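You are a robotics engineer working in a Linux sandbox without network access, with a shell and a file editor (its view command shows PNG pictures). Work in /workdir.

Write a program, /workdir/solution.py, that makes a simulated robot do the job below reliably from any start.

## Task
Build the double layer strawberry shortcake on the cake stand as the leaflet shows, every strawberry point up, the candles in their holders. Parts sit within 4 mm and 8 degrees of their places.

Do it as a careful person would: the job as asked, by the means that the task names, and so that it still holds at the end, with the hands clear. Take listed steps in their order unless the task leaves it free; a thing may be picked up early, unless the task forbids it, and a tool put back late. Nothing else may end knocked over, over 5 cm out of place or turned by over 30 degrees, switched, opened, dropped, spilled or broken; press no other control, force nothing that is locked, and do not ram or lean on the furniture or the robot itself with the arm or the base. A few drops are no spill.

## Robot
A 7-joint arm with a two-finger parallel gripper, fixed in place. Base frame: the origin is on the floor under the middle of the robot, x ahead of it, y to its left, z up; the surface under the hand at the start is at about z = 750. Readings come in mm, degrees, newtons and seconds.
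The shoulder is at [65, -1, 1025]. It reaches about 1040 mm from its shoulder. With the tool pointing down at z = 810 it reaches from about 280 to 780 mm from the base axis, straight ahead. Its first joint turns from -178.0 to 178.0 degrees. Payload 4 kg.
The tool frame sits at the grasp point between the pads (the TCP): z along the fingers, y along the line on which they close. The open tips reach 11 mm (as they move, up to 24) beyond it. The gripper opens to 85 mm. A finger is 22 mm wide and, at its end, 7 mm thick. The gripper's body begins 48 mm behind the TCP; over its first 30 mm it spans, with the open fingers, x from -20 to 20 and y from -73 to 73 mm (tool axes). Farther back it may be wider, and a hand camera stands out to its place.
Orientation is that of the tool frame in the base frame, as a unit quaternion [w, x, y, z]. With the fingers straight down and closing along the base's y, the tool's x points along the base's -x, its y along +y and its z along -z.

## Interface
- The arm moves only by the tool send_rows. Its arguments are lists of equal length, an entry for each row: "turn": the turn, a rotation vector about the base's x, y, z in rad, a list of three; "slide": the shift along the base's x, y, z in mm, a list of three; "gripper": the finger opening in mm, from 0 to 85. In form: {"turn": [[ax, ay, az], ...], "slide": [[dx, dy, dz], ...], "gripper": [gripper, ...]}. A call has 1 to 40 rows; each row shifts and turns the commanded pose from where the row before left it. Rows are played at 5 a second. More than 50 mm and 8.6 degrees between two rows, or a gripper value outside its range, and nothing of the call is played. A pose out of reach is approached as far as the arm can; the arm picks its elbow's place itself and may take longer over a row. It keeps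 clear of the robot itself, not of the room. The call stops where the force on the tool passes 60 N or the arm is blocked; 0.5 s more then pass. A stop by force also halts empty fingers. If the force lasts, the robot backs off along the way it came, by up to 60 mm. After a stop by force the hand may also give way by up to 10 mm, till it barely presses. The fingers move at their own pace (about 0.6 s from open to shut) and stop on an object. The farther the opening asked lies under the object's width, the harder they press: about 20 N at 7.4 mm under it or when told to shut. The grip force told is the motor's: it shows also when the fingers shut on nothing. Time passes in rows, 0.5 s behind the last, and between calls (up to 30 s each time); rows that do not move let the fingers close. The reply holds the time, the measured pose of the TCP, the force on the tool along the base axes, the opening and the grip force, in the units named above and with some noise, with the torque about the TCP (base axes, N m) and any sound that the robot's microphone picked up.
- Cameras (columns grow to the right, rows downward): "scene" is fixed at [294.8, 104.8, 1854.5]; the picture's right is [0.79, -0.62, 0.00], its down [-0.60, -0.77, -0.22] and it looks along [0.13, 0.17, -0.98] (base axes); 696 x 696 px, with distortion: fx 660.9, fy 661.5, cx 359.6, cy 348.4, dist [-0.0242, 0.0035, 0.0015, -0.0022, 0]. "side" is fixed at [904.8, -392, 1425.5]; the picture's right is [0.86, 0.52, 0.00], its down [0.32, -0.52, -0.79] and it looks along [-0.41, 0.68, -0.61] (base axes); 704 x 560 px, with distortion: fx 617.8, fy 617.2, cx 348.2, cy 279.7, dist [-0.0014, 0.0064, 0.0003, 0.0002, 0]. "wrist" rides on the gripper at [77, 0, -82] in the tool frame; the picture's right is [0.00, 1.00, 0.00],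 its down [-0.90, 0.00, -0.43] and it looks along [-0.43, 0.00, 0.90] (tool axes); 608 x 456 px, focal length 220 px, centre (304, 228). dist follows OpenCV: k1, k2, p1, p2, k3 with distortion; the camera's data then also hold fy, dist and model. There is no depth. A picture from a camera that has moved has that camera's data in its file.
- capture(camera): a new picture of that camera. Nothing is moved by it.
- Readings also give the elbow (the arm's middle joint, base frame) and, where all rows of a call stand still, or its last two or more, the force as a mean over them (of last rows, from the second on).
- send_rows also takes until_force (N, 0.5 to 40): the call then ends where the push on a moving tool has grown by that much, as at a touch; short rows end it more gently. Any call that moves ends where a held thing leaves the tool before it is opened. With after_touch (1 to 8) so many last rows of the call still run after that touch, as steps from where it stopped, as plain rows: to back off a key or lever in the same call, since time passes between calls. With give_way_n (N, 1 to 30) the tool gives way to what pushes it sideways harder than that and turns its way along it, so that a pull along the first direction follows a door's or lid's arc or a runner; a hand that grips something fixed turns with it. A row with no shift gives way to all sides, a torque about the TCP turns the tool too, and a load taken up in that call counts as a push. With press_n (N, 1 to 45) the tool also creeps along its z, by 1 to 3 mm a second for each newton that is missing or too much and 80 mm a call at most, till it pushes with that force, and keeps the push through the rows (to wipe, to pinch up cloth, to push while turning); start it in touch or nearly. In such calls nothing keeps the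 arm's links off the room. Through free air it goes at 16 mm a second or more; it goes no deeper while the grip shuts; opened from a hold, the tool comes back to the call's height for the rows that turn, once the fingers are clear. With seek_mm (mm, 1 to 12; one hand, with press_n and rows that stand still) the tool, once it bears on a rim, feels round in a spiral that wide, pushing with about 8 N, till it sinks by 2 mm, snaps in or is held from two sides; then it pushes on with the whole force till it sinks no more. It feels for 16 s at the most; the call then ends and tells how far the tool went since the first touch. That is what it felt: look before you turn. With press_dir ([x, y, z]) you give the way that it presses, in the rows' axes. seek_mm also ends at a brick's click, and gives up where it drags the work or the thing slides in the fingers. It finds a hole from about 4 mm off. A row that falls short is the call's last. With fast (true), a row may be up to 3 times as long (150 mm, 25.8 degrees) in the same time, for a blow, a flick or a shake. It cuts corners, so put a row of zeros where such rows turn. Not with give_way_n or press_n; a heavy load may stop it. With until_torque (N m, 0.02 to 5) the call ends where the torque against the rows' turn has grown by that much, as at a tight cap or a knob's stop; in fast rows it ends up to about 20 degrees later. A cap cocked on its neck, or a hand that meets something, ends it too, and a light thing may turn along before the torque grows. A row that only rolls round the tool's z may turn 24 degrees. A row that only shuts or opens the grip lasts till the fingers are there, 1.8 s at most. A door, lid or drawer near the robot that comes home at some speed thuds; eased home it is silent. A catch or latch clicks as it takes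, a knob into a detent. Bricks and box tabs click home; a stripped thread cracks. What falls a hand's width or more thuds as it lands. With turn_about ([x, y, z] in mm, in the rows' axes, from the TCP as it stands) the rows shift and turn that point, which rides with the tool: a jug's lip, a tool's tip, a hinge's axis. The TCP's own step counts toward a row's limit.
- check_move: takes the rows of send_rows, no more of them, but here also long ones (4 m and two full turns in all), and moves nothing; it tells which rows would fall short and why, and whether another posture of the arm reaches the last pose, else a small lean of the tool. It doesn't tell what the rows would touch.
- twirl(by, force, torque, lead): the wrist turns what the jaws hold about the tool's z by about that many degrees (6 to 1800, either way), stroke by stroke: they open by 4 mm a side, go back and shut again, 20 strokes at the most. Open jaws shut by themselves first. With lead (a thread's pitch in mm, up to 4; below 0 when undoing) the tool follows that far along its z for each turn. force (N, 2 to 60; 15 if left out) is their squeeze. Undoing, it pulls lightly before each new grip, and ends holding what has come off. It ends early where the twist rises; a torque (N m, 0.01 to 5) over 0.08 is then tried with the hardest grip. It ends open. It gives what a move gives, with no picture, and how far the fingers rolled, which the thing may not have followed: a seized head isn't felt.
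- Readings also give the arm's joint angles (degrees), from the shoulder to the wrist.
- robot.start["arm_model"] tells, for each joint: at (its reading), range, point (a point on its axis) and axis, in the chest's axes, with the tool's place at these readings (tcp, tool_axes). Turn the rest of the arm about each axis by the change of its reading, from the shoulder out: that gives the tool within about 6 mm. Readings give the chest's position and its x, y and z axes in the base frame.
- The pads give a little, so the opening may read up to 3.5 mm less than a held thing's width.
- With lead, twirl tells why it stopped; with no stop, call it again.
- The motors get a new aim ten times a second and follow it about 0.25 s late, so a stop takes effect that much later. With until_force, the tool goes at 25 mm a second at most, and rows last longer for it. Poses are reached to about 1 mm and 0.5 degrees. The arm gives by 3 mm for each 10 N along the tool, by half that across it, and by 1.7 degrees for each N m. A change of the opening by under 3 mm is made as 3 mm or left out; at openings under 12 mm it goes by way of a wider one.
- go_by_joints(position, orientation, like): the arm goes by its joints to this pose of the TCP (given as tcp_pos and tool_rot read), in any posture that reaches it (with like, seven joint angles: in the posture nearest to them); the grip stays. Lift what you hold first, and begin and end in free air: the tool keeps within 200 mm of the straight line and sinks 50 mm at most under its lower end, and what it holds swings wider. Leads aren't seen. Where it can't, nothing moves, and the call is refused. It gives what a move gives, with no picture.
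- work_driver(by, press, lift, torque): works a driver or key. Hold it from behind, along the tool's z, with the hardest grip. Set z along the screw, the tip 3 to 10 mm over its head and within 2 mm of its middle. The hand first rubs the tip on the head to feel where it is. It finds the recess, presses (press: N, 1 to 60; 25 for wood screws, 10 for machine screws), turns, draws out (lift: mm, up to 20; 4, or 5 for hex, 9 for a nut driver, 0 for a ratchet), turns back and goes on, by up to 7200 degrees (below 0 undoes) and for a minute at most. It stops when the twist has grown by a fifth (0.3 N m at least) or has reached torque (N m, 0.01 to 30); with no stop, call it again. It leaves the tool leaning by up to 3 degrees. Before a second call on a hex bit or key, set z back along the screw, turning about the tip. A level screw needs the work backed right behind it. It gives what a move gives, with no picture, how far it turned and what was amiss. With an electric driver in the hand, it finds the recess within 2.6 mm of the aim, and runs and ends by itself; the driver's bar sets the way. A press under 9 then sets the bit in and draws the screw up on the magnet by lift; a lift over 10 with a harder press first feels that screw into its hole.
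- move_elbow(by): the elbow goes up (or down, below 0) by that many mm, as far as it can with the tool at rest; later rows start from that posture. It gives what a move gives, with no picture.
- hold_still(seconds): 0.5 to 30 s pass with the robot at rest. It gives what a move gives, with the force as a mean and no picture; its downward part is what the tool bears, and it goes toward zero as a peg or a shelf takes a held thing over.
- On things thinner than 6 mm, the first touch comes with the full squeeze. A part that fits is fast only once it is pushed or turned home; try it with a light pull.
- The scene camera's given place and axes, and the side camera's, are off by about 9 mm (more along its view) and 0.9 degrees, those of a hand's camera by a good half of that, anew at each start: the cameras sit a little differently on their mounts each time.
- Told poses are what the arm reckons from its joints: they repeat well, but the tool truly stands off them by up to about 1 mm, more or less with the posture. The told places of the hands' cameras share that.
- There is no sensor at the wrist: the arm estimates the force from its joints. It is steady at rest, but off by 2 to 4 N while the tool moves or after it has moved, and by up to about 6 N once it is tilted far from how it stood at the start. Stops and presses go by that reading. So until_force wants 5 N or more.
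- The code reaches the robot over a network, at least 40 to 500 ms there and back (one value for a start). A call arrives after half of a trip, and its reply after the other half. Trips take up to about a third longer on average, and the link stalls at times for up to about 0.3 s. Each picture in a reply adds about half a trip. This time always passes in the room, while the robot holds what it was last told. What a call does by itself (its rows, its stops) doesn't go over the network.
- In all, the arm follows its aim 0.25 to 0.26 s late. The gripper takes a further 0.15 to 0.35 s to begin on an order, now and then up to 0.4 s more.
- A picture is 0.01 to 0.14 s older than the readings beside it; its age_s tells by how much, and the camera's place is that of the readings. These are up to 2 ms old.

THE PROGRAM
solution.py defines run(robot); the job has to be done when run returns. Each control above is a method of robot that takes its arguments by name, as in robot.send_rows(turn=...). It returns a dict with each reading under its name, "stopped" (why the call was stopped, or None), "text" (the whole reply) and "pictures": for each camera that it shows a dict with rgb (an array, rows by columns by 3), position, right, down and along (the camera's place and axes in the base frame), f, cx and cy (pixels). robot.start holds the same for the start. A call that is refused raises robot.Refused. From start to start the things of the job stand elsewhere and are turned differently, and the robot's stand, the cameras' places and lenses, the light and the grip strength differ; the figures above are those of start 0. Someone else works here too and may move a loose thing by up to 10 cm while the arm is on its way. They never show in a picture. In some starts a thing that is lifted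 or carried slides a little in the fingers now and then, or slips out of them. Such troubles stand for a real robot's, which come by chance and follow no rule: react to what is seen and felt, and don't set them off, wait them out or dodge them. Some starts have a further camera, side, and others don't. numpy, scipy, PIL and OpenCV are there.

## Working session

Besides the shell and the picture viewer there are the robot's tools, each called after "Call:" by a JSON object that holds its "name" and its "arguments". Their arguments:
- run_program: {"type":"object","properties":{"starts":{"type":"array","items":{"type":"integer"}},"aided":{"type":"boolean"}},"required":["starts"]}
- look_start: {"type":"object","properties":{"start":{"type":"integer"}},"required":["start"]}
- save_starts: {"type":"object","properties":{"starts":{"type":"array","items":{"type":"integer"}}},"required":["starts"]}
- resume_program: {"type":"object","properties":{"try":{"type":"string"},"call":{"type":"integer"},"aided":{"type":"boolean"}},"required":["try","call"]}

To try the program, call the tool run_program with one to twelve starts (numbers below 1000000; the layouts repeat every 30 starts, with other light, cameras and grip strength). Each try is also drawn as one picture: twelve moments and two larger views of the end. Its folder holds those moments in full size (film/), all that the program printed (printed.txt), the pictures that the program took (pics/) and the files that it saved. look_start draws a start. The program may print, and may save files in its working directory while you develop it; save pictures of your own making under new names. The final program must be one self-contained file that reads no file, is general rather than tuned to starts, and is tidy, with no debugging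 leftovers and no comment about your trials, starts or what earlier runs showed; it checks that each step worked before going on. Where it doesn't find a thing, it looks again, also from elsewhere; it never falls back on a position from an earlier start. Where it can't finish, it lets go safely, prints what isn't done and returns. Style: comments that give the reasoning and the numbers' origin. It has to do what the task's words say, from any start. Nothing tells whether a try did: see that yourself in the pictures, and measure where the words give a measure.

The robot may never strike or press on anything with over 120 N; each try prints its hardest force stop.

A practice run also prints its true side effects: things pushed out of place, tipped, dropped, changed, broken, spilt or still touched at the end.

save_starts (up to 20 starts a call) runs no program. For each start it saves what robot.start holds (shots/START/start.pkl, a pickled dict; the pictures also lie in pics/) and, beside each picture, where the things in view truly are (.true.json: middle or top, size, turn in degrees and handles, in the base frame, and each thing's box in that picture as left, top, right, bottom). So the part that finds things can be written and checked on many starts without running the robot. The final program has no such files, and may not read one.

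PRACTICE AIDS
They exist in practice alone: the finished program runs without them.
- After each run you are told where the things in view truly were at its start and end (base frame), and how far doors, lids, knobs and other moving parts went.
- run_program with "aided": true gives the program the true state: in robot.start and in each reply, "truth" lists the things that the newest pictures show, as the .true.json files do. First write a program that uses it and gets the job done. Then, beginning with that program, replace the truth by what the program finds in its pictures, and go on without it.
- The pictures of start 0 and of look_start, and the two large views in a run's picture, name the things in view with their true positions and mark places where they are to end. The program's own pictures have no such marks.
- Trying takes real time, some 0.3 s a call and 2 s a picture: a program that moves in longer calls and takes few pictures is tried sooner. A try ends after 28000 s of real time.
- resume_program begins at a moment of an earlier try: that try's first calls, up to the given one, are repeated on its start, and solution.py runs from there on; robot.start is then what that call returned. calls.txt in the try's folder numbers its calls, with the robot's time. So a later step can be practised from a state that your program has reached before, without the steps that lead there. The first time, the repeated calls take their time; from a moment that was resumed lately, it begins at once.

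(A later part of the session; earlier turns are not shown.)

View /workdir/view/m.png

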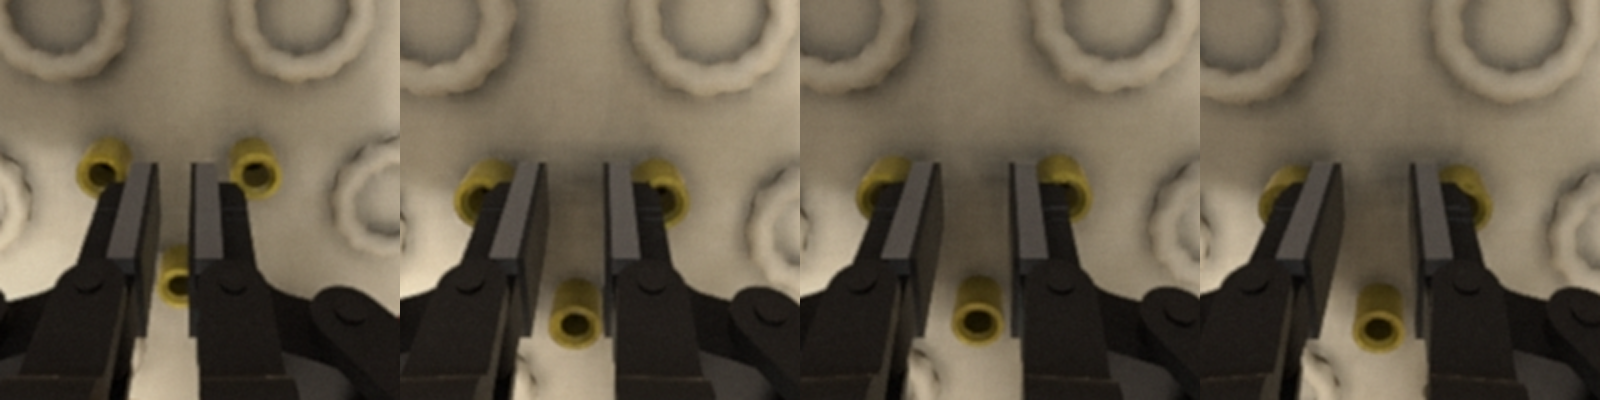

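```bash
cd /workdir; wc -l src/*.py; cat src/p6_job.py
```

```text
  148 src/a1.py
   93 src/p1_geometry.py
   50 src/p2_kit.py
  254 src/p3_vision.py
  182 src/p4_hand.py
  268 src/p5_bench.py
  541 src/p6_job.py
 1536 total
# ---------------------------------------------------------------------------------------------
# The job
# ---------------------------------------------------------------------------------------------

BERRY_GRIP = 31.     # the TCP above a berry's base: the tips end under its widest part, and just above a ring
CANDLE_GRIP = 56.    # the TCP above a candle's foot
HANG = 48.           # so steeply the top layer hangs when its weight is right under the pinched holder


# What a layer is nudged by: its knobs, their width, and how high above the layer the tips meet them.
# The friction radius follows from how far pushes of known length turned it.
Knobs = namedtuple('Knobs', 'spots width height friction_radius')
BY_PEAKS = Knobs(PEAKS, 26.5, 8., 82.)
BY_HOLDERS = Knobs(HOLDERS, 15.4, 6., 59.)


def rolled(layer, azimuth, radius, angle):
    """A layer that is tipped up toward `azimuth`, about a line `radius` behind the middle of its underside."""
    return turned(layer, spin(flat(azimuth - 90), angle), layer.pos - flat(azimuth, radius) - LAYER_THICKNESS * UP)


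def misfit(layer, goal, places):
    """How far the worst of the berries' places is off because the layer is. It counts toward their 4 mm."""
    return max(apart(placed(layer, place), placed(goal, place)) for place in places)


def plan_nudges(layer, goal, knobs):
    """One or two pushes, as (knob, shift of the layer's middle), that bring the layer to the goal.
    A flat thing that is pushed slowly moves along the force, and turns by lever times shift over
    the square of its friction radius."""
    radius = knobs.friction_radius
    wanted = np.append((goal.pos - layer.pos)[:2], radius * np.radians(wrap(yaw_of(goal) - yaw_of(layer))))
    plans = []
    for chosen in itertools.chain(itertools.combinations(knobs.spots, 1), itertools.combinations(knobs.spots, 2)):
        effect = np.hstack([[[1, 0], [0, 1], np.cross(UP, layer.rot @ knob)[:2] / radius] for knob in chosen])
        pushes = np.linalg.lstsq(effect, wanted, rcond=None)[0]
        # What is left over, plus the errors that the pushes bring in: 0.5 mm each and a tenth of their length.
        error = np.linalg.norm(effect @ pushes - wanted) + .5 * len(chosen) + .1 * np.linalg.norm(pushes)
        plans.append((error, [(knob, at(push, 0)) for knob, push in zip(chosen, pushes.reshape(-1, 2))]))
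    return min(plans, key=lambda plan: plan[0])[1]


def righting_lean(in_hand):
    """The lean of the tool at which a held thing is upright."""
    return np.degrees(np.arctan2(in_hand.rot[0, 2], -in_hand.rot[2, 2]))


def holding(in_hand, foot, rot):
    """The tool pose with these axes that puts a held thing's foot at `foot`."""
    return Pose(foot - rot @ in_hand.pos, rot)


class Job(Bench):

    # ----- the layers -----

    def goal_of(self, layer, z, period):
        """The leaflet shows the cake square to the row in which the kit is laid out. A layer looks the
        same after each `period`, so it is turned as little as can be."""
        return standing(at(self.stand.pos, z), yaw_of(layer) + wrap(self.heading - yaw_of(layer), period))

    def nudge(self, layer, knob, push, knobs):
        """Pushes a peak or a holder with the inside of one open finger; a pinch would squash the layer
        out of true. Returns where the layer should then lie."""
        hand = self.hand
        spot, along = placed(layer, knob), push / np.linalg.norm(push)
        astride = Pose(spot + (TIP + knobs.height) * UP, pointing(facing(azimuth_of(push) + 90, spot)))
        self.travel(shifted(astride, 30 * UP), knobs.width + 12)
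        hand.move(astride, 60.)
        turn = np.degrees(np.cross(spot - layer.pos, push)[2] / knobs.friction_radius ** 2)
        layer = standing(layer.pos + push, yaw_of(layer) + turn)
        # Finger, arm and cream give by 2.4 mm together before the layer starts to slide.
        touch = shifted(astride, ((hand.width - knobs.width) / 2 + 2.4) * along)
        hand.follow(line(astride, touch, 15.) + line(touch, shifted(touch, placed(layer, knob) - spot), 8.))
        hand.move(shifted(hand.pose, -3 * along), 30.)
        hand.rise(25)
        return layer

    def centre(self, shape, layer, period, places, knobs):
        """Nudges a layer that lies on the stand, or on the cake, into its place. Returns its pose."""
        for slack in (1.2, 1.2, 1.4, 1.6, 1.8, 2., 2.4, 2.8, 3.2, 3.6):
            goal = self.goal_of(layer, layer.pos[2], period)
            if misfit(layer, goal, places) < slack:
                return layer
            for knob, push in plan_nudges(layer, goal, knobs):
                layer = self.nudge(layer, knob, push, knobs)
            layer = self.find_layer(shape, layer, period, [layer.pos[2]])
        raise Trouble('a layer could not be centred')

    def draw_bottom(self, goal):
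        """The layer is too wide for the fingers and too soft to be held out by its edge. So one cream
        peak is pinched and raised just over the stand's rim, and the layer is drawn along by it."""
        hand, start = self.hand, self.bottom
        turn = wrap(yaw_of(goal) - yaw_of(start))
        lead = azimuth_of(goal.pos - start.pos)
        azimuth = min((yaw_of(start) + azimuth_of(peak) for peak in PEAKS), key=lambda a: abs(wrap(a + turn / 2 - lead)))
        peak = start.pos + flat(azimuth, 80)
        grasp = Pose(peak + (TIP + 2.3) * UP, pointing(facing(azimuth, peak)))
        self.travel(shifted(grasp, 50 * UP), 40.)
        seen, share = fit([self.look()], BOTTOM, start, (0, 1, 5), (4, 2))
        if share < .15 or apart(seen.pos, start.pos) > 3:
            return
        hand.move(grasp, 60.)
        # The peak gives slowly. Steps of 3 mm end at 6 to 9 N, which holds it and leaves no mark.
        for opening in (25, 22, 19):
            hand.grip(opening, 8)
        hand.confirm = hand.holds
        in_hand = chain(inverse(grasp), start)
        end = chain(goal, inverse(in_hand))
        raised = max(grasp.pos[2], end.pos[2]) + 8
        with contextlib.suppress(Dropped):
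            hand.move(Pose(at(grasp.pos, raised), grasp.rot), 20.)
            # Drawn faster than about 25 mm/s, the layer takes the loose tin along.
            hand.move(Pose(at(end.pos, raised), end.rot), 22.)
            hand.move(shifted(end, UP), 20.)
        left = chain(hand.pose, in_hand)
        self.bottom = standing(at(left.pos, goal.pos[2]), yaw_of(left))
        hand.release(40)
        hand.rise(45)

    def place_bottom(self):
        levels = [self.board + height + LAYER_THICKNESS for height in (DISH_HEIGHT, TIN_HEIGHT)]
        for _ in range(4):
            self.draw_bottom(self.goal_of(self.bottom, levels[0], 45))
            self.bottom = self.find_layer(BOTTOM, self.bottom, 45, levels[apart(self.bottom.pos, self.stand.pos) > 25:])
            if apart(self.bottom.pos, self.stand.pos) < 25:
                self.bottom = self.centre(BOTTOM, self.bottom, 45, GAPS, BY_PEAKS)
                return
        raise Trouble('the bottom layer could not be drawn onto the stand')

    def pinch_holder(self, azimuth, firmer):
        """The holders are all that the top layer can be taken by. A pinch of 5.5 to 7.5 N carries its
        4.7 N and leaves no dent; the openings that give it were measured with grippers of 18 to 33 N."""
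        hand = self.hand
        own = azimuth - yaw_of(self.top)
        # Leaning by 11 degrees keeps the far layer in reach; the lower corners of the tips stay 2 mm above it.
        rot = pointing(own, 11)
        grasp = Pose(flat(own, 28.5) + 4.1 * UP - TIP * rot[:, 2], rot)
        self.travel(shifted(chain(self.top, grasp), 25 * UP), 26.)
        seen, share = fit([self.look()], TOP, self.top, (0, 1, 5), (4, 2))
        if share < .2 or apart(seen.pos, self.top.pos) > 3:
            return None
        self.top = seen
        hand.move(chain(seen, grasp), 50.)
        hand.settle(chain(seen, grasp))
        for less in (0, .3, .6, .9):
            hand.grip(np.interp(self.strength, (20, 28), (10.9, 11.8)) - firmer - less, 1)
            hand.wait(1.)   # the sponge takes that long to settle
            if hand.mean_squeeze(2) > 5.2:
                hand.confirm = hand.holds
                return grasp
            hand.release(26)
            hand.wait(1.5)
        raise Trouble('the top layer could not be gripped')

    def carry_top(self, goal, firmer):
        """One holder cannot hold the layer level. So it is rolled up over the edge of its tin till it
        hangs, carried that way, and rolled down again from the two farthest peaks."""
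        hand = self.hand
        azimuth = facing(yaw_of(self.top) + azimuth_of(HOLDERS[0]), self.top.pos, 120)
        grasp = self.pinch_holder(azimuth, firmer)
        if grasp is None:
            return
        start = self.top
        edge = TIN_RADIUS + (start.pos - self.tins[1]) @ flat(azimuth) if start.pos[2] > self.tins[1][2] + 20 else LAYER_RADIUS
        with contextlib.suppress(Dropped):
            # It rises off the edge in the last third of the roll, when it nearly hangs.
            hand.follow([chain(shifted(rolled(start, azimuth, edge, HANG * s), (min(1, 4 * s) + 10 * max(0, 3 * s - 2) ** 2) * UP), grasp)
                         for s in ease(30)])
            azimuth += wrap(yaw_of(goal) - yaw_of(start))
            over = chain(rolled(goal, azimuth, 83., HANG), grasp)
            hand.move(Pose(at(hand.pose.pos, over.pos[2] + 35), hand.pose.rot), 60.)
            hand.move(shifted(over, 35 * UP), 70.)
            hand.move(shifted(over, 5 * UP), 30.)
            hand.follow([chain(shifted(rolled(goal, azimuth, 83., HANG * (1 - s)), (5 - 4.5 * s) * UP), grasp) for s in ease(30)])
        left = chain(hand.pose, inverse(grasp))
        self.top = standing(at(left.pos, goal.pos[2] if apart(left.pos, goal.pos) < 70 else start.pos[2]), yaw_of(left))
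        hand.release(26)
        hand.wait(1.5)
        hand.move(backed(hand.pose, 30), 60.)

    def place_top(self):
        on_cake = self.bottom.pos[2] + PEAK_HEIGHT + LAYER_THICKNESS
        levels = [on_cake, self.tins[1][2] + LAYER_THICKNESS, self.board + LAYER_THICKNESS]
        self.top = self.find_layer(TOP, self.top, 120, levels)
        for attempt in range(4):
            self.carry_top(self.goal_of(self.top, on_cake, 120), .2 * attempt)
            self.top = self.find_layer(TOP, self.top, 120, levels)
            if self.top.pos[2] == on_cake:
                self.fixed['berry'] = []   # the lower ones are out of view now
                self.top = self.centre(TOP, self.top, 120, RINGS, BY_HOLDERS)
                return
        raise Trouble('the top layer could not be carried onto the cake')

    # ----- taking up berries and candles -----

    def clearest(self, poses, opening, approach):
        """The first of the tool poses at which the hand is clear of everything, there and `approach` mm
        back along the fingers; else the nearest to that. None if even that is far from clear."""
        poses = [pose for pose in poses if in_reach(pose) and in_reach(backed(pose, approach))]
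        rooms = []
        for pose in poses:
            rooms.append(self.headroom([pose, backed(pose, approach)], hand_points(opening), 1.5).min())
            if rooms[-1] > .5:
                return pose
        return poses[np.argmax(rooms)] if rooms and max(rooms) > -3 else None

    def shows_held(self, shape, in_hand):
        expected = chain(self.hand.pose, in_hand)
        seen, share = fit([self.look()], shape, expected, (0, 1, 2), (10, 5, 2))
        return share > .45 and np.linalg.norm(seen.pos - expected.pos) < 9

    def take_berry(self, berry, grasp):
        """Returns the berry's pose in the tool frame. The fingers stop about 0.6 mm short of their order,
        so its very width gives about 1 N, ten times its weight. Told 1 mm less at once, they now and
        then jerk and dent it; so the order falls in small steps, each from a wider opening."""
        hand = self.hand
        width = np.ptp(placed(berry, BERRY[0].cloud) @ grasp.rot[:, 1])
        hand.move(grasp, 90.)
        hand.settle(grasp)
        for less in (.1, .3, .5, .8, 1.1, 1.5, 1.9, 2.3, 2.8):
            hand.grip(width - less, 1)
            if hand.mean_squeeze(2) > .55:
                in_hand = chain(inverse(hand.pose), berry)
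                hand.confirm = lambda: self.shows_held(BERRY, in_hand)
                return in_hand
            hand.grip(width + 6, 1)
        hand.move(backed(grasp, 60))
        raise Dropped('there was no berry between the fingers')

    def take_candle(self, candle, grasp):
        """Returns the candle's pose in the tool frame. Wax takes the full grip."""
        hand = self.hand
        hand.move(grasp, 70.)
        hand.settle(grasp)
        hand.grip(0, 5)
        if not hand.holds():
            hand.release(26)
            hand.move(backed(grasp, 60))
            raise Dropped('there was no candle between the fingers')
        hand.confirm = hand.holds
        return chain(inverse(hand.pose), candle)

    def put_on_tin(self, shape, in_hand):
        """Sets the held thing down on the free tin: upright if it is a berry and leaning the hand can
        right it, else lying so that it can be taken the right way round. The tin's height leaves
        room for a hand that leans by 80 degrees, and a berry rights itself from 20."""
        hand, tin = self.hand, self.tins[0]
        lean = righting_lean(in_hand)
        if shape is BERRY and -45 < lean < 150:   # a hand that leans backward is only in reach if it is turned aside
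            rot = pointing(azimuth_of(tin) + 110 * (lean < 0), np.clip(lean, -25, 80))
        else:
            rot = pointing(azimuth_of(tin) + 90)
        load = placed(in_hand, shape[0].cloud)
        pose = Pose(tin + 150 * UP - rot @ load.mean(axis=0), rot)
        pose = shifted(pose, (1 - self.headroom([pose], np.vstack([hand_points(hand.width), load]), 0.)[0]) * UP)
        self.travel(shifted(pose, 25 * UP), load=load)
        hand.move(pose, 30.)
        hand.release(hand.width + 12)
        hand.move(backed(pose, 45), 60.)
        self.look_down(tin)

    # ----- the berries -----

    def berry_grasp(self, berry, azimuth, leans):
        """The fingers take the berry 14 mm above its base, by the azimuth nearest to the given one that has room."""
        rots = [pointing(azimuth + turn + back, lean) for turn in sorted(range(-90, 90, 15), key=abs) for back in (0, 180) for lean in leans]
        return self.clearest([Pose(placed(berry, 14 * UP) - (BERRY_GRIP - 14) * rot[:, 2], rot) for rot in rots], 40., 25.)

    def recover_berry(self):
        """Finds a berry that fell or was moved and makes it the next to be taken, standing it up if need be."""
        for _ in range(6):
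            berry = self.find_stray(BERRIES)
            if berry is None:
                return
            if tilt_of(berry) < 12:
                foot = placed(berry, 13 * UP) - 13 * UP
                if self.berry_grasp(standing(foot), azimuth_of(foot), (0,)) is not None:
                    self.loose['berry'].insert(0, foot)
                    return
            # With the camera on the side of the point, leaning the hand outward turns the point up.
            grasp = self.berry_grasp(berry, azimuth_of(berry.rot[:, 2]), (-20, 0, 25) if tilt_of(berry) > 60 else (0, 25, -20))
            if grasp is None:
                raise Trouble('a fallen berry lies where the fingers have no room')
            try:
                self.travel(backed(grasp, 50), 40.)
                self.hand.move(backed(grasp, 30))
                in_hand = self.take_berry(berry, grasp)
                self.hand.move(backed(grasp, 25), 60.)
                self.put_on_tin(BERRY, in_hand)
            except Dropped:
                self.look_down(self.hand.pose.pos, 120.)

    def pick_berry(self, twist):
        """Takes the next standing berry. Returns its pose in the tool frame."""
        loose = self.loose['berry']
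        if not loose:
            self.recover_berry()
        if not loose:
            raise Trouble('no loose berry was found')
        berry = standing(loose.pop(0))
        grasp = self.berry_grasp(berry, azimuth_of(berry.pos) + twist, (0,))
        if grasp is None:
            raise Dropped('the berry cannot be taken from above')
        self.travel(shifted(grasp, 60 * UP), 40.)
        seen, share = fit([self.look()], BERRY, berry, (0, 1))
        if share < .55 or apart(seen.pos, berry.pos) > 4:
            raise Dropped('the berry is no longer where it was')
        in_hand = self.take_berry(seen, shifted(grasp, seen.pos - berry.pos))
        self.hand.rise(25)
        return in_hand

    def place_berry(self, layer, shape, place):
        """Returns where the berry then stands, and how far that is from its place."""
        hand = self.hand
        goal = placed(layer, place)
        # Between peaks and next to holders, the fingers have room on the line through the cake's middle.
        rot = pointing(facing(azimuth_of(goal - layer.pos) + 90, goal))
        in_hand = self.pick_berry(twist_of(Pose(goal, rot)))
        self.travel(holding(in_hand, goal + 40 * UP, rot), load=placed(in_hand, BERRY[0].cloud))
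        # Berry and layer are measured in one picture, so that the arm's and the camera's errors cancel.
        view, expected = self.look(), chain(hand.pose, in_hand)
        berry, share = fit([view], BERRY, expected, (0, 1), (10, 5, 2))
        if apart(berry.pos, expected.pos) > 1.3:   # it slid, and its size in the picture has to tell how far down
            berry, share = fit([view], BERRY, berry, (0, 1, 2), (4, 2, 2))
        if share < .45 or np.linalg.norm(berry.pos - expected.pos) > 12:
            hand.confirm = None
            raise Dropped('the berry is not in the fingers')
        goal = placed(fit([view], shape, layer, (0, 1, 5), (3, 2))[0], place)
        down = shifted(hand.pose, goal - berry.pos)
        hand.move(shifted(down, 9 * UP), 50.)
        hand.settle(shifted(down, 9 * UP))
        hand.move(shifted(down, .5 * UP), 30.)
        hand.release(37)
        hand.rise(45)
        view = self.look()
        berry, share = fit([view], BERRY, standing(goal), (0, 1))
        if share < .55:
            raise Dropped('the berry does not stand in its place')
        return berry.pos, apart(berry.pos, placed(fit([view], shape, layer, (0, 1, 5), (3, 2))[0], place))

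    def fill(self, layer, shape, place):
        """A berry that stands too far off is taken up and set down again. It has 1.8 mm of play in a
        ring; with the layer's own error that keeps it well within 4 mm. The slack grows with each try."""
        slack = 1.8
        for _ in range(10):
            try:
                foot, error = self.place_berry(layer, shape, place)
            except Dropped:
                self.recover_berry()
                continue
            if error < slack:
                self.fixed['berry'].append(foot)
                return
            self.loose['berry'].insert(0, foot)
            slack = min(slack + .4, 3.)
        raise Trouble('a berry could not be placed')

    def check_berries(self, layer, shape, places):
        """Looks at all places at once. Returns the layer's pose and those that hold no standing berry."""
        view = self.look_down(layer.pos, 230., 8.)
        layer, _ = fit([view], shape, layer, (0, 1, 5), (4, 2))
        self.fixed['berry'], empty = [], []
        for place in places:
            berry, share = fit([view], BERRY, standing(placed(layer, place)), (0, 1), (4, 2))
            if share > .55 and apart(berry.pos, placed(layer, place)) < 3:
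                self.fixed['berry'].append(berry.pos)
            else:
                empty.append(place)
        return layer, empty

    def lay_berries(self, layer, shape, places):
        empty = places
        for _ in range(4):
            for place in empty:
                self.fill(layer, shape, place)
            layer, empty = self.check_berries(layer, shape, places)
            if not empty:
                return
            for _ in empty:
                self.recover_berry()
        raise Trouble('not all berries stayed in their places')

    def lay_lower_berries(self):
        self.lay_berries(self.bottom, BOTTOM, GAPS)

    def lay_upper_berries(self):
        self.lay_berries(self.top, TOP, RINGS)

    # ----- the candles -----

    def pick_lying_candle(self, candle):
        """Takes it across, as deep as there is room, with the camera on the side of the wick where the
        last joint allows. Returns its pose in the tool frame."""
        azimuth = azimuth_of(candle.rot[:, 2])
        rots = [pointing(azimuth + back, lean) for back in (0, 180) for lean in (0, -20, 20)]
        grasp = self.clearest([Pose(placed(candle, station * UP) - (TIP - depth) * rot[:, 2], rot) for rot in rots
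                               for station in (52, 58, 46, 40) for depth in (8, 5, 3)], 18., 25.)
        if grasp is None:
            raise Trouble('a fallen candle lies where the fingers have no room')
        self.travel(backed(grasp, 50), 18.)
        self.hand.move(backed(grasp, 30))
        in_hand = self.take_candle(candle, grasp)
        self.hand.move(backed(grasp, 25), 60.)
        return in_hand

    def pick_candle(self, lost):
        """Takes the next candle; one that was lost goes first. Returns its pose in the tool frame."""
        loose = self.loose['candle']
        for _ in range(4 * (lost or not loose)):
            candle = self.find_stray(CANDLES)
            if candle is None:
                break
            if min(tilt_of(candle), 180 - tilt_of(candle)) < 15:   # it is back in a socket, or in a holder
                middle = placed(candle, 34 * UP)
                on_cake = apart(middle, self.top.pos) < LAYER_RADIUS
                loose.insert(0, at(middle, self.top.pos[2] + HOLDER_HEIGHT - SOCKET_DEPTH if on_cake else self.board + CANDLE_FOOT))
                break
            in_hand = self.pick_lying_candle(candle)
            if -25 < righting_lean(in_hand) < 115:
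                return in_hand
            self.put_on_tin(CANDLE, in_hand)
        if not loose:
            raise Trouble('no loose candle was found')
        candle = standing(loose.pop(0))
        # Turned as it will be over the cake, the hand errs alike at both ends of the way.
        rots = [pointing(azimuth_of(self.top.pos) + turn) for turn in (0, 30, -30, 60, -60)]
        grasp = self.clearest([Pose(candle.pos + CANDLE_GRIP * UP, rot) for rot in rots], 22., 25.)
        if grasp is None:
            raise Trouble('a candle stands where the fingers have no room')
        self.travel(shifted(grasp, 55 * UP), 22.)
        seen, share = fit([self.look()], CANDLE_TOP, candle, (0, 1), (10, 4, 2))
        if share < .55:
            raise Dropped('the candle is no longer where it was')
        in_hand = self.take_candle(seen, shifted(grasp, seen.pos - candle.pos))
        self.hand.rise(30, 50.)
        return in_hand

    def feel_candle(self, in_hand):
        """A picture cannot tell a candle that slid down from one that swung. Touching the tin with its
        foot gives the height, and then the picture gives the rest. Returns its pose in the tool frame."""
        hand, tin = self.hand, self.tins[0]
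        rot = pointing(azimuth_of(tin), righting_lean(in_hand))
        self.travel(holding(in_hand, tin + 15 * UP, rot), load=placed(in_hand, CANDLE[0].cloud))
        if hand.move(holding(in_hand, tin - 12 * UP, rot), 8., until_force=6):
            raise Trouble('the held candle did not touch the tin')
        candle = chain(hand.pose, in_hand)
        in_hand = chain(inverse(hand.pose), Pose(at(candle.pos, tin[2]), candle.rot))
        hand.rise(20)
        view = self.look()
        candle, _ = fit([view], CANDLE_END, chain(hand.pose, in_hand), (0, 1), (14, 6, 2))
        candle, _ = fit([view], CANDLE, candle, (0, 1, 3, 4), (14, 6, 2))
        return chain(inverse(hand.pose), candle)

    def insert_candle(self, in_hand, holder):
        hand = self.hand
        for _ in range(4):
            seat = placed(self.top, holder + (HOLDER_HEIGHT - SOCKET_DEPTH) * UP)
            rots = [pointing(azimuth_of(self.top.pos) + turn, righting_lean(in_hand)) for turn in (0, 25, -25, 50, -50)]
            home = self.clearest([holding(in_hand, seat, rot) for rot in rots], 18., 0.)
            if home is None:
                raise Trouble('there is no room for the hand at a holder')
            self.travel(shifted(home, 28 * UP), load=placed(in_hand, CANDLE[0].cloud))
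            view, expected = self.look(), chain(hand.pose, in_hand)
            candle, share = fit([view], CANDLE_END, expected, (0, 1), (12, 5, 2))
            if share > .45 and apart(candle.pos, expected.pos) < 1.5:
                top, share = fit([view], TOP, self.top, (0, 1, 5), (3, 2))
                home = shifted(hand.pose, placed(top, holder + (HOLDER_HEIGHT - SOCKET_DEPTH) * UP) - candle.pos)
                hand.move(shifted(home, (SOCKET_DEPTH + 3) * UP), 50.)
                hand.settle(shifted(home, (SOCKET_DEPTH + 3) * UP))
                hand.move(home, 12., until_force=7)
                if hand.pose.pos[2] < home.pos[2] + 2:
                    hand.release(18)
                    hand.move(backed(hand.pose, 55), 80.)
                    return seat
                hand.rise(20)
            in_hand = self.feel_candle(in_hand)
        raise Trouble('a candle would not go into its holder')

    def seated(self, view, foot):
        candle, share = fit([view], CANDLE_TOP, standing(foot), (0, 1), (4, 2))
        return share > .5 and apart(candle.pos, foot) < 2.5

    def place_candle(self, holder):
        for attempt in range(6):
            try:
                foot = self.insert_candle(self.pick_candle(lost=attempt > 0), holder)
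            except Dropped:
                continue
            if self.seated(self.look(), foot):
                self.fixed['candle'].append(foot)
                return
        raise Trouble('a candle could not be placed')

    def place_candles(self):
        # The farthest holder first: then the hand and its camera have the others to themselves.
        for holder in sorted(HOLDERS, key=lambda holder: -apart(placed(self.top, holder), np.zeros(2))):
            self.place_candle(holder)

    def check_cake(self):
        """Whatever the last steps may have knocked is put right."""
        self.top, empty = self.check_berries(self.top, TOP, RINGS)
        if empty:
            for _ in empty:
                self.recover_berry()
            for place in empty:
                self.fill(self.top, TOP, place)
        view = self.look_down(self.top.pos + 70 * self.behind, 230., 0.)
        if not all(self.seated(view, foot) for foot in self.fixed['candle']):
            raise Trouble('a candle does not stand in its holder')

    # ----- all of it -----

    def let_go(self):
        """Sets down what is still held where it is, and takes the hand away."""
        hand = self.hand
        hand.confirm = None
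        if hand.holds():
            hand.move(Pose(at(hand.pose.pos, self.board + TIP), hand.pose.rot), 15., until_force=5)
            hand.release(min(hand.width + 12, 85))
        hand.move(Pose(at(hand.pose.pos, max(hand.pose.pos[2], self.board + 280)), hand.pose.rot))


def run(robot):
    job = Job(robot)
    steps = [('finding the parts', job.survey), ('the bottom layer', job.place_bottom),
             ('the eight lower berries', job.lay_lower_berries), ('the top layer', job.place_top),
             ('the six upper berries', job.lay_upper_berries), ('the candles', job.place_candles),
             ('the last check', job.check_cake)]
    for k, (_, step) in enumerate(steps):
        try:
            step()
        except (Trouble, robot.Refused) as trouble:
            print(f'Stopped, as {trouble}. Not done:', ', '.join(name for name, _ in steps[k:]))
            break
    else:
        print('The cake is built.')
    try:
        job.let_go()
    except (Trouble, robot.Refused) as trouble:
        print(f'The hand could not be taken away, as {trouble}.')
```

```bash
cd /workdir; cat src/p1_geometry.py src/p2_kit.py src/p4_hand.py; cat mk.sh; cat dev/wrap.py
```

```text
import contextlib
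import itertools
from collections import namedtuple

import cv2
import numpy as np
from scipy import ndimage
from scipy.optimize import least_squares
from scipy.spatial.transform import Rotation

# ---------------------------------------------------------------------------------------------
# Geometry. Lengths are in mm, angles in degrees, forces in N, all in the base frame.
# ---------------------------------------------------------------------------------------------

UP = np.array([0., 0., 1.])
Pose = namedtuple('Pose', 'pos rot')


def flat(azimuth, length=1.):
    """The level vector of this direction and length."""
    return length * np.array([np.cos(np.radians(azimuth)), np.sin(np.radians(azimuth)), 0.])


def azimuth_of(vector):
    return np.degrees(np.arctan2(vector[1], vector[0]))


def wrap(angle, period=360.):
    return (angle + period / 2) % period - period / 2


def at(point, z):
    """The point, moved to the height z."""
    return np.array([point[0], point[1], z], float)


def apart(a, b):
    """The distance of two points as seen from above."""
    return float(np.hypot(a[0] - b[0], a[1] - b[1]))


def spin(axis, angle):
    return Rotation.from_rotvec(np.radians(angle) * np.asarray(axis, float)).as_matrix()


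def standing(pos, yaw=0.):
    return Pose(np.array(pos, float), spin(UP, yaw))


def pointed(pos, axis):
    """A pose of a round thing whose own z lies along `axis`."""
    return Pose(pos, spin(flat(azimuth_of(axis) + 90), np.degrees(np.arctan2(np.hypot(*axis[:2]), axis[2]))))


def yaw_of(pose):
    return azimuth_of(pose.rot[:, 0])


def tilt_of(pose):
    return np.degrees(np.arccos(np.clip(pose.rot[2, 2], -1, 1)))


def placed(pose, points):
    """Points of a body's own frame, for the body at this pose."""
    return pose.pos + np.asarray(points, float) @ pose.rot.T


def chain(outer, inner):
    return Pose(placed(outer, inner.pos), outer.rot @ inner.rot)


def inverse(pose):
    return Pose(-pose.pos @ pose.rot, pose.rot.T)


def turned(pose, rot, pivot):
    return Pose(pivot + rot @ (pose.pos - pivot), rot @ pose.rot)


def shifted(pose, by):
    return Pose(pose.pos + by, pose.rot)


def between(start, end, share):
    turn = Rotation.from_matrix(end.rot @ start.rot.T).as_rotvec(degrees=True)
    return Pose(start.pos + (end.pos - start.pos) * share, spin(turn, share) @ start.rot)


def varied(pose, change):
    """The pose, shifted by change[:3] and turned by change[3:] along and about its own axes."""
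    return chain(pose, Pose(change[:3], spin(change[3:], 1.)))


# ---------------------------------------------------------------------------------------------
# The kit. Sizes were measured in calibrated hand-camera pictures and by touch. Where a thing
# stands, and how high the board lies, is never assumed: that is looked up in every run.
# ---------------------------------------------------------------------------------------------

STAND_RADIUS = 122.7
RIM_HEIGHT = 28.7         # the stand's rim, above the board
DISH_HEIGHT = 24.2        # the floor of its dish, above the board
TIN_RADIUS = 62.          # each layer waits on an upturned tin that stands loose on the board
TIN_HEIGHT = 28.
LAYER_RADIUS = 97.5
LAYER_THICKNESS = 38.     # a layer's frame sits in the middle of its upper face
PEAK_HEIGHT = 32.6        # the cream peaks of the bottom layer, which carry the top layer
HOLDER_HEIGHT = 14.2
BERRY_WIDTH = 27.4
CANDLE_FOOT = 9.          # above the board, while the candle stands in its socket
SOCKET_DEPTH = 13.        # so much of it is hidden there, and again in its holder

PEAKS = [flat(22.5 + 45 * k, 80.) for k in range(8)]
GAPS = [flat(45 * k, 76.) for k in range(8)]          # the lower berries go between the peaks
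RINGS = [flat(60 * k, 72.) for k in range(6)]         # the upper ones into rings of cream
HOLDERS = [flat(90 + 120 * k, 27.) for k in range(3)]

# A shape is a list of convex parts. `contrast` is the mix of red, green and blue that is higher
# inside the part's outline than outside it, or None where the light decides which side is darker.
Part = namedtuple('Part', 'cloud contrast')


def lathe(profile, contrast, centre=np.zeros(3), steps=36):
    """A round part, from its (height, radius) pairs."""
    angles = np.linspace(0, 360, steps, endpoint=False)
    return Part(np.array([centre + flat(a, r) + z * UP for z, r in profile for a in angles]), contrast)


STAND = [lathe([(RIM_HEIGHT, STAND_RADIUS)], (-1, 0, 1), steps=120)]
BOTTOM = ([lathe([(3.4, 15.5), (30.4, 10.2)], None, 1.007 * peak) for peak in PEAKS]
          + [lathe([(10., 37.3)], None, steps=60)])   # the mound of cream in the middle
TOP = ([lathe([(HOLDER_HEIGHT, 4.3)], (-1, -1, 0), holder) for holder in HOLDERS]
       + [lathe([(0, 7.7), (HOLDER_HEIGHT, 7.7)], (0, 1, -1.2), holder) for holder in HOLDERS]
       + [lathe([(4.8, 14.4)], (-1, -1, -1), ring) for ring in RINGS]
       + [lathe([(5.6, 20.6)], (1, 1, 1), ring) for ring in RINGS])
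BERRY = [lathe([(-1.2, 5.9), (.8, 8.5), (2.3, 10.6), (3.8, 12.1), (6, 13.2), (8.2, 13.6), (11, 13.7), (13.5, 13.3),
                (16, 12.5), (19.6, 11), (23.7, 8.8), (26.5, 6.8), (28.9, 4.6)], (.6, -1, 0))]
# A candle's frame sits at its foot. Besides the whole of it, there is what stands out of a socket
# or holder, and what stands out of the fingers.
CANDLE = [lathe([(0, 2.), (3, 3.8), (65.5, 3.8), (68.5, 2.)], (1, -2, 1), steps=24)]
CANDLE_TOP = [lathe([(SOCKET_DEPTH, 3.85), (65.5, 3.8), (68.5, 2.)], (1, -2, 1), steps=24)]
CANDLE_END = [lathe([(0, 2.), (3, 3.8), (28, 3.8)], (1, -2, 1), steps=24)]


# ---------------------------------------------------------------------------------------------
# The arm
# ---------------------------------------------------------------------------------------------

SHOULDER = np.array([60., 0., 1025.])
CAMERA = np.array([77., 0., -82.])   # the hand camera, in the tool frame
TIP = 23.5                           # nearly shut fingers reach so far beyond the TCP


class Trouble(Exception):
    """A step did not work."""


class Dropped(Trouble):
    """What was held has left the fingers."""


def pointing(azimuth, lean=0.):
    """Tool axes with the fingers down and the camera toward `azimuth`; `lean` swings the tips that way."""
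    return spin(flat(azimuth - 90), lean) @ np.column_stack([flat(azimuth), flat(azimuth - 90), -UP])


def facing(azimuth, point, period=180.):
    """Of the azimuths that are a period apart, the one that points most nearly away from the robot."""
    return azimuth_of(point) + wrap(azimuth - azimuth_of(point), period)


def camera_at(point, azimuth, lean):
    """The tool pose that puts the hand camera at this point."""
    rot = pointing(azimuth, lean)
    return Pose(point - rot @ CAMERA, rot)


def backed(pose, by):
    """The tool pose, drawn back along its fingers."""
    return shifted(pose, -by * pose.rot[:, 2])


def twist_of(pose):
    """How far the last joint is turned from facing outward. It ends at half a turn."""
    return wrap(azimuth_of(pose.rot[:, 1]) + 90 - azimuth_of(pose.pos))


def reachable(pose):
    """The tool pose, drawn toward the robot as far as need be. By the arm's model the wrist is
    310 mm behind the TCP, and gets 735 mm from the shoulder."""
    arm = backed(pose, 310).pos - SHOULDER
    beyond = np.hypot(*arm[:2]) - np.sqrt(max(733 ** 2 - arm[2] ** 2, 0))
    return shifted(pose, flat(azimuth_of(arm), -max(beyond, 0)))


def in_reach(pose):
    return abs(twist_of(pose)) < 150 and apart(reachable(pose).pos, pose.pos) == 0


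def hand_points(opening):
    """Points on the outside of the hand, in the tool frame: the pads, the knuckles, the body with
    the wrist behind it, and the camera. The task gives the first three; the rest is generous."""
    half = opening / 2
    pads = [(x, side * y, z) for x in (-11, -4, 4, 11) for y in (half, half + 7) for z in (TIP, 12, 0, -12) for side in (1, -1)]
    knuckles = [(x, side * (half + y), z) for x in (-18, -6, 6, 18) for y, z in ((18, -16), (31, -30), (31, -48), (15, -48), (0, -48))
                for side in (1, -1)]
    body = [flat(a, 46) - depth * UP for a in range(0, 360, 20) for depth in range(78, 260, 20)]
    camera = [CAMERA + (x, y, z) for x in (-20, 0, 20) for y in (-30, -15, 0, 15, 30) for z in (-25, 10)]
    return np.vstack([pads, knuckles, body, camera])


def ease(rows):
    """The share of a move that is done after each row, starting and ending gently."""
    return (1 - np.cos(np.linspace(0, np.pi, rows + 1)[1:])) / 2


def line(start, end, speed=170.):
    """A pose for each row of a straight move; at most 34 mm and 7.6 degrees a row, under the robot's limits."""
    turn = np.degrees(Rotation.from_matrix(end.rot @ start.rot.T).magnitude())
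    seconds = max(np.linalg.norm(end.pos - start.pos) / speed, turn / 38) * np.pi / 2
    return [between(start, end, share) for share in ease(int(5 * seconds) + 1)]


class Hand:
    def __init__(self, robot):
        self.robot = robot
        self.readings = robot.start
        self.opening = 85.       # the order that goes with every row
        self.confirm = None      # while a thing is held: a function that tells whether it still is

    @property
    def pose(self):
        w, x, y, z = self.readings['tool_rot']
        return Pose(np.array(self.readings['tcp_pos'], float), Rotation.from_quat([x, y, z, w]).as_matrix())

    @property
    def width(self):
        return self.readings['width']

    @property
    def squeeze(self):
        return self.readings['grip_force']

    def holds(self):
        """Empty fingers read up to 0.2 N, or the motor's full force once they are shut."""
        return self.squeeze > .25 and self.width > 3

    def wait(self, seconds):
        self.readings = self.robot.hold_still(seconds=seconds)

    def mean_squeeze(self, count):
        """The grip force scatters by 0.3 N, so it is read several times, half a second apart."""
        forces = [self.squeeze]
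        while len(forces) < count:
            self.wait(.5)
            forces.append(self.squeeze)
        return np.mean(forces)

    def grip(self, opening, rows=2):
        self.opening = float(opening)
        still = [[0., 0., 0.]] * rows
        self.readings = self.robot.send_rows(turn=still, slide=still, gripper=[self.opening] * rows)

    def release(self, opening):
        self.confirm = None
        self.grip(opening, 3)

    def follow(self, poses, **options):
        """Plays the poses as rows. Returns False where a touch that was asked for ended them."""
        # The last row is repeated, as the arm follows a quarter of a second late.
        poses = [reachable(pose) for pose in poses + poses[-1:] * 2]
        end = poses[-1]
        while poses:
            steps = list(zip([self.pose] + poses, poses[:40]))
            self.readings = self.robot.send_rows(
                turn=[Rotation.from_matrix(b.rot @ a.rot.T).as_rotvec().tolist() for a, b in steps],
                slide=[(b.pos - a.pos).tolist() for a, b in steps], gripper=[self.opening] * len(steps), **options)
            done, stopped = len(steps), self.readings['stopped']
            if stopped and 'left the tool' in stopped:
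                # A soft thing that settles in the grip sets this stop off too: then go on from the nearest row.
                self.wait(.5)
                done = 1 + np.argmin([np.linalg.norm(b.pos - self.pose.pos) + 100 * np.linalg.norm(b.rot - self.pose.rot)
                                      for _, b in steps])
            elif stopped and options:
                return False
            elif stopped:
                raise Trouble(f'the arm was stopped ({stopped})')
            if self.confirm and (stopped or not self.holds()) and not self.confirm():
                self.confirm = None
                raise Dropped('what was held slipped out of the fingers')
            poses = poses[done:]
            if poses and (stopped or np.linalg.norm(poses[0].pos - self.pose.pos) > 48):
                poses[:1] = line(self.pose, poses[0])   # the arm first catches up with its rows
        if np.linalg.norm(self.pose.pos - end.pos) > 10:
            raise Trouble('a place is out of reach')
        return True

    def move(self, pose, speed=170., **options):
        return self.follow(line(self.pose, pose, speed), **options)

    def rise(self, by, speed=100.):
        self.move(shifted(self.pose, by * UP), speed)

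    def settle(self, pose):
        """A move ends up to 1 mm off, but the reading is good to 0.1 mm, so the rest can be made up."""
        for _ in range(3):
            if np.linalg.norm(self.pose.pos - pose.pos) < .3:
                break
            self.move(pose, 30.)

    def way_to(self, pose):
        """The rows of a straight move. A long turn goes by way of facing outward, as the last joint must."""
        start = self.pose
        if abs(twist_of(pose) - twist_of(start)) < 140:
            return line(start, pose)
        middle = (start.pos + pose.pos) / 2
        middle = Pose(middle, pointing(azimuth_of(middle) + (twist_of(start) + twist_of(pose)) / 2))
        return line(start, middle) + line(middle, pose)

    def swing(self, pose):
        """Goes by the joints, into the elbow-up posture from which the whole board is in reach."""
        x, y, z, w = Rotation.from_matrix(pose.rot).as_quat()
        self.readings = self.robot.go_by_joints(position=pose.pos.tolist(), orientation=[w, x, y, z],
                                                like=[float(azimuth_of(pose.pos)), 20, 0, 90, 0, 70, 0])


#!/bin/bash
# ./mk.sh [dev [experiment]]
cd /workdir; cat src/p[0-9]_*.py > solution.py
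if [ -n "$1" ]; then cat dev/wrap.py >> solution.py; fi
if [ -n "$2" ]; then cat dev/$2.py >> solution.py; fi
python -c "import ast;exec(open('solution.py').read())"


# ---- development wrapper ----
import pickle, sys, traceback
np.set_printoptions(precision=1,suppress=True,linewidth=200)
def LOG(*a): open('log.txt','a').write(' '.join(str(x) for x in a)+'\n')
def caller():
    f=sys._getframe(2)
    while f and (f.f_code.co_name in ('look','look_down','follow','move','travel','rise','settle','grip','release','wait','mean_squeeze','w','<listcomp>','swing','lookouts','<lambda>','<genexpr>','wrapped') ): f=f.f_back
    return f.f_code.co_name
class Proxy:
    def __init__(s,robot): s.r=robot; s.start=robot.start; s.Refused=robot.Refused; s.n=0; s.state=robot.start; s.truth=robot.start.get('truth',[]); s.calls=0
    def capture(s,camera):
        r=s.r.capture(camera=camera); s.n+=1; s.calls+=1; pic=dict(r['pictures'][camera]); pic['rgb']=None; tag=caller(); s.truth=r.get('truth',[])
        pickle.dump(dict(pic=pic,truth=s.truth,mount=JOB.mount,board=JOB.board,state={k:v for k,v in s.state.items() if k not in('pictures','truth','arm_model')},png=cv2.imencode('.png',r['pictures'][camera]['rgb'])[1]),open(f'{s.n:03d}_{tag}.pkl','wb'))
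        LOG(f"#{s.n} c{s.calls} t{s.state['time']:.0f} {tag}",s.state['tcp_pos'],f"w{s.state['width']}/{s.state['grip_force']}",'F',s.state['force'])
        return r
    def __getattr__(s,n):
        def call(**k):
            s.calls+=1; r=getattr(s.r,n)(**k)
            if 'tcp_pos' in r: s.state=r
            if r.get('stopped'): LOG('  STOP',caller(),r['stopped'][:60],r['tcp_pos'],r['width'],r['grip_force'])
            elif n=='hold_still' or n=='send_rows' and not np.any(k['slide']): LOG('  grip',caller(),round(k.get('gripper',[-1])[0],1),f"-> {r['width']}/{r['grip_force']}",'Fz',r['force'][2])
            return r
        return call
_fit=fit; DEPTH=[0]
def fit(views,shape,pose,free,*a,**k):
    p,s=_fit(views,shape,pose,free,*a,**k); who=sys._getframe(1).f_code.co_name
    name={id(v):n for n,v in globals().items() if n in('STAND','BOTTOM','TOP','BERRY','CANDLE','CANDLE_END','CANDLE_TOP')}.get(id(shape),'TOP' if len(shape)>9 else 'BOTTOM')
    if who not in ('calibrate','fit_layer') and not who.startswith('<'):
        key={'STAND':'stand','BOTTOM':'bottom','TOP':'top','BERRY':'straw'}.get(name,'?'); c=p.pos+p.rot[:,2]*{'STAND':15,'BOTTOM':-3.5,'TOP':-12,'BERRY':15}.get(name,0)
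        T=[t for t in PROXY.truth if key in t['name']]; o=''
        if T:
            t=min(T,key=lambda t:np.linalg.norm(c-t['centre'])); o=f"| vs truth {c-t['centre']} tilt {t['tilt']}"+(f" yaw {t['yaw']}" if key in('top','bottom') else '')
        LOG(f'    fit {who} {name}',p.pos,'moved',p.pos-pose.pos,f'yaw {yaw_of(p):.1f} tilt {tilt_of(p):.1f} share {s:.2f}',o)
    return p,s
_init=Job.__init__
def init(self,robot):
    global JOB; JOB=self; _init(self,robot)
Job.__init__=init
def traced(name):
    f=getattr(Job,name)
    def wrapped(self,*a,**k):
        if name in SAVE: pickle.dump({k:(tuple(v) if isinstance(v,Pose) else v) for k,v in vars(self).items() if k not in('robot','hand')}|{'opening':self.hand.opening},open(f'state_{PROXY.calls:03d}_{name}.pk','wb'))
        LOG('>',name,f"c{PROXY.calls} t{PROXY.state['time']:.0f}",*((a[0].rot@a[1],a[2]) if name=='nudge' else ()))
        try: r=f(self,*a,**k)
        except Trouble as e: LOG('  RAISE',name,repr(e)); raise
        if name in('nudge','inspect','feel_candle') and r is not None: LOG('  =',name,r.pos,f'yaw {yaw_of(r):.1f} axis',r.rot[:,2]*100,[(t['centre'],t['yaw'],t['tilt']) for t in PROXY.truth if np.linalg.norm(t['centre']-r.pos)<25])
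        if name=='place_berry': LOG('  = error',round(r[1],2))
        if name=='survey': LOG('  mount',self.mount,'board',round(self.board,1),'strength',self.strength,len(self.loose['berry']),np.array(self.loose['candle']).tolist())
        return r
    setattr(Job,name,wrapped)
SAVE=('place_bottom','place_top','place_candle','fill')
for n in SAVE+('survey','place_berry','recover_berry','nudge','inspect','put_on_tin','feel_candle','pick_lying_candle','insert_candle','check_berries','pinch_holder','check_cake'):
    if hasattr(Job,n): traced(n)
def restore(job,path):
    d=pickle.load(open(path,'rb')); job.hand.opening=d.pop('opening')
    for k,v in d.items(): setattr(job,k,Pose(*v) if isinstance(v,tuple) else v)
_run=run
def run(robot):
    global PROXY; PROXY=Proxy(robot)
    try: (globals().get('experiment') or _run)(PROXY)
    except Exception: LOG(traceback.format_exc()); raise
```

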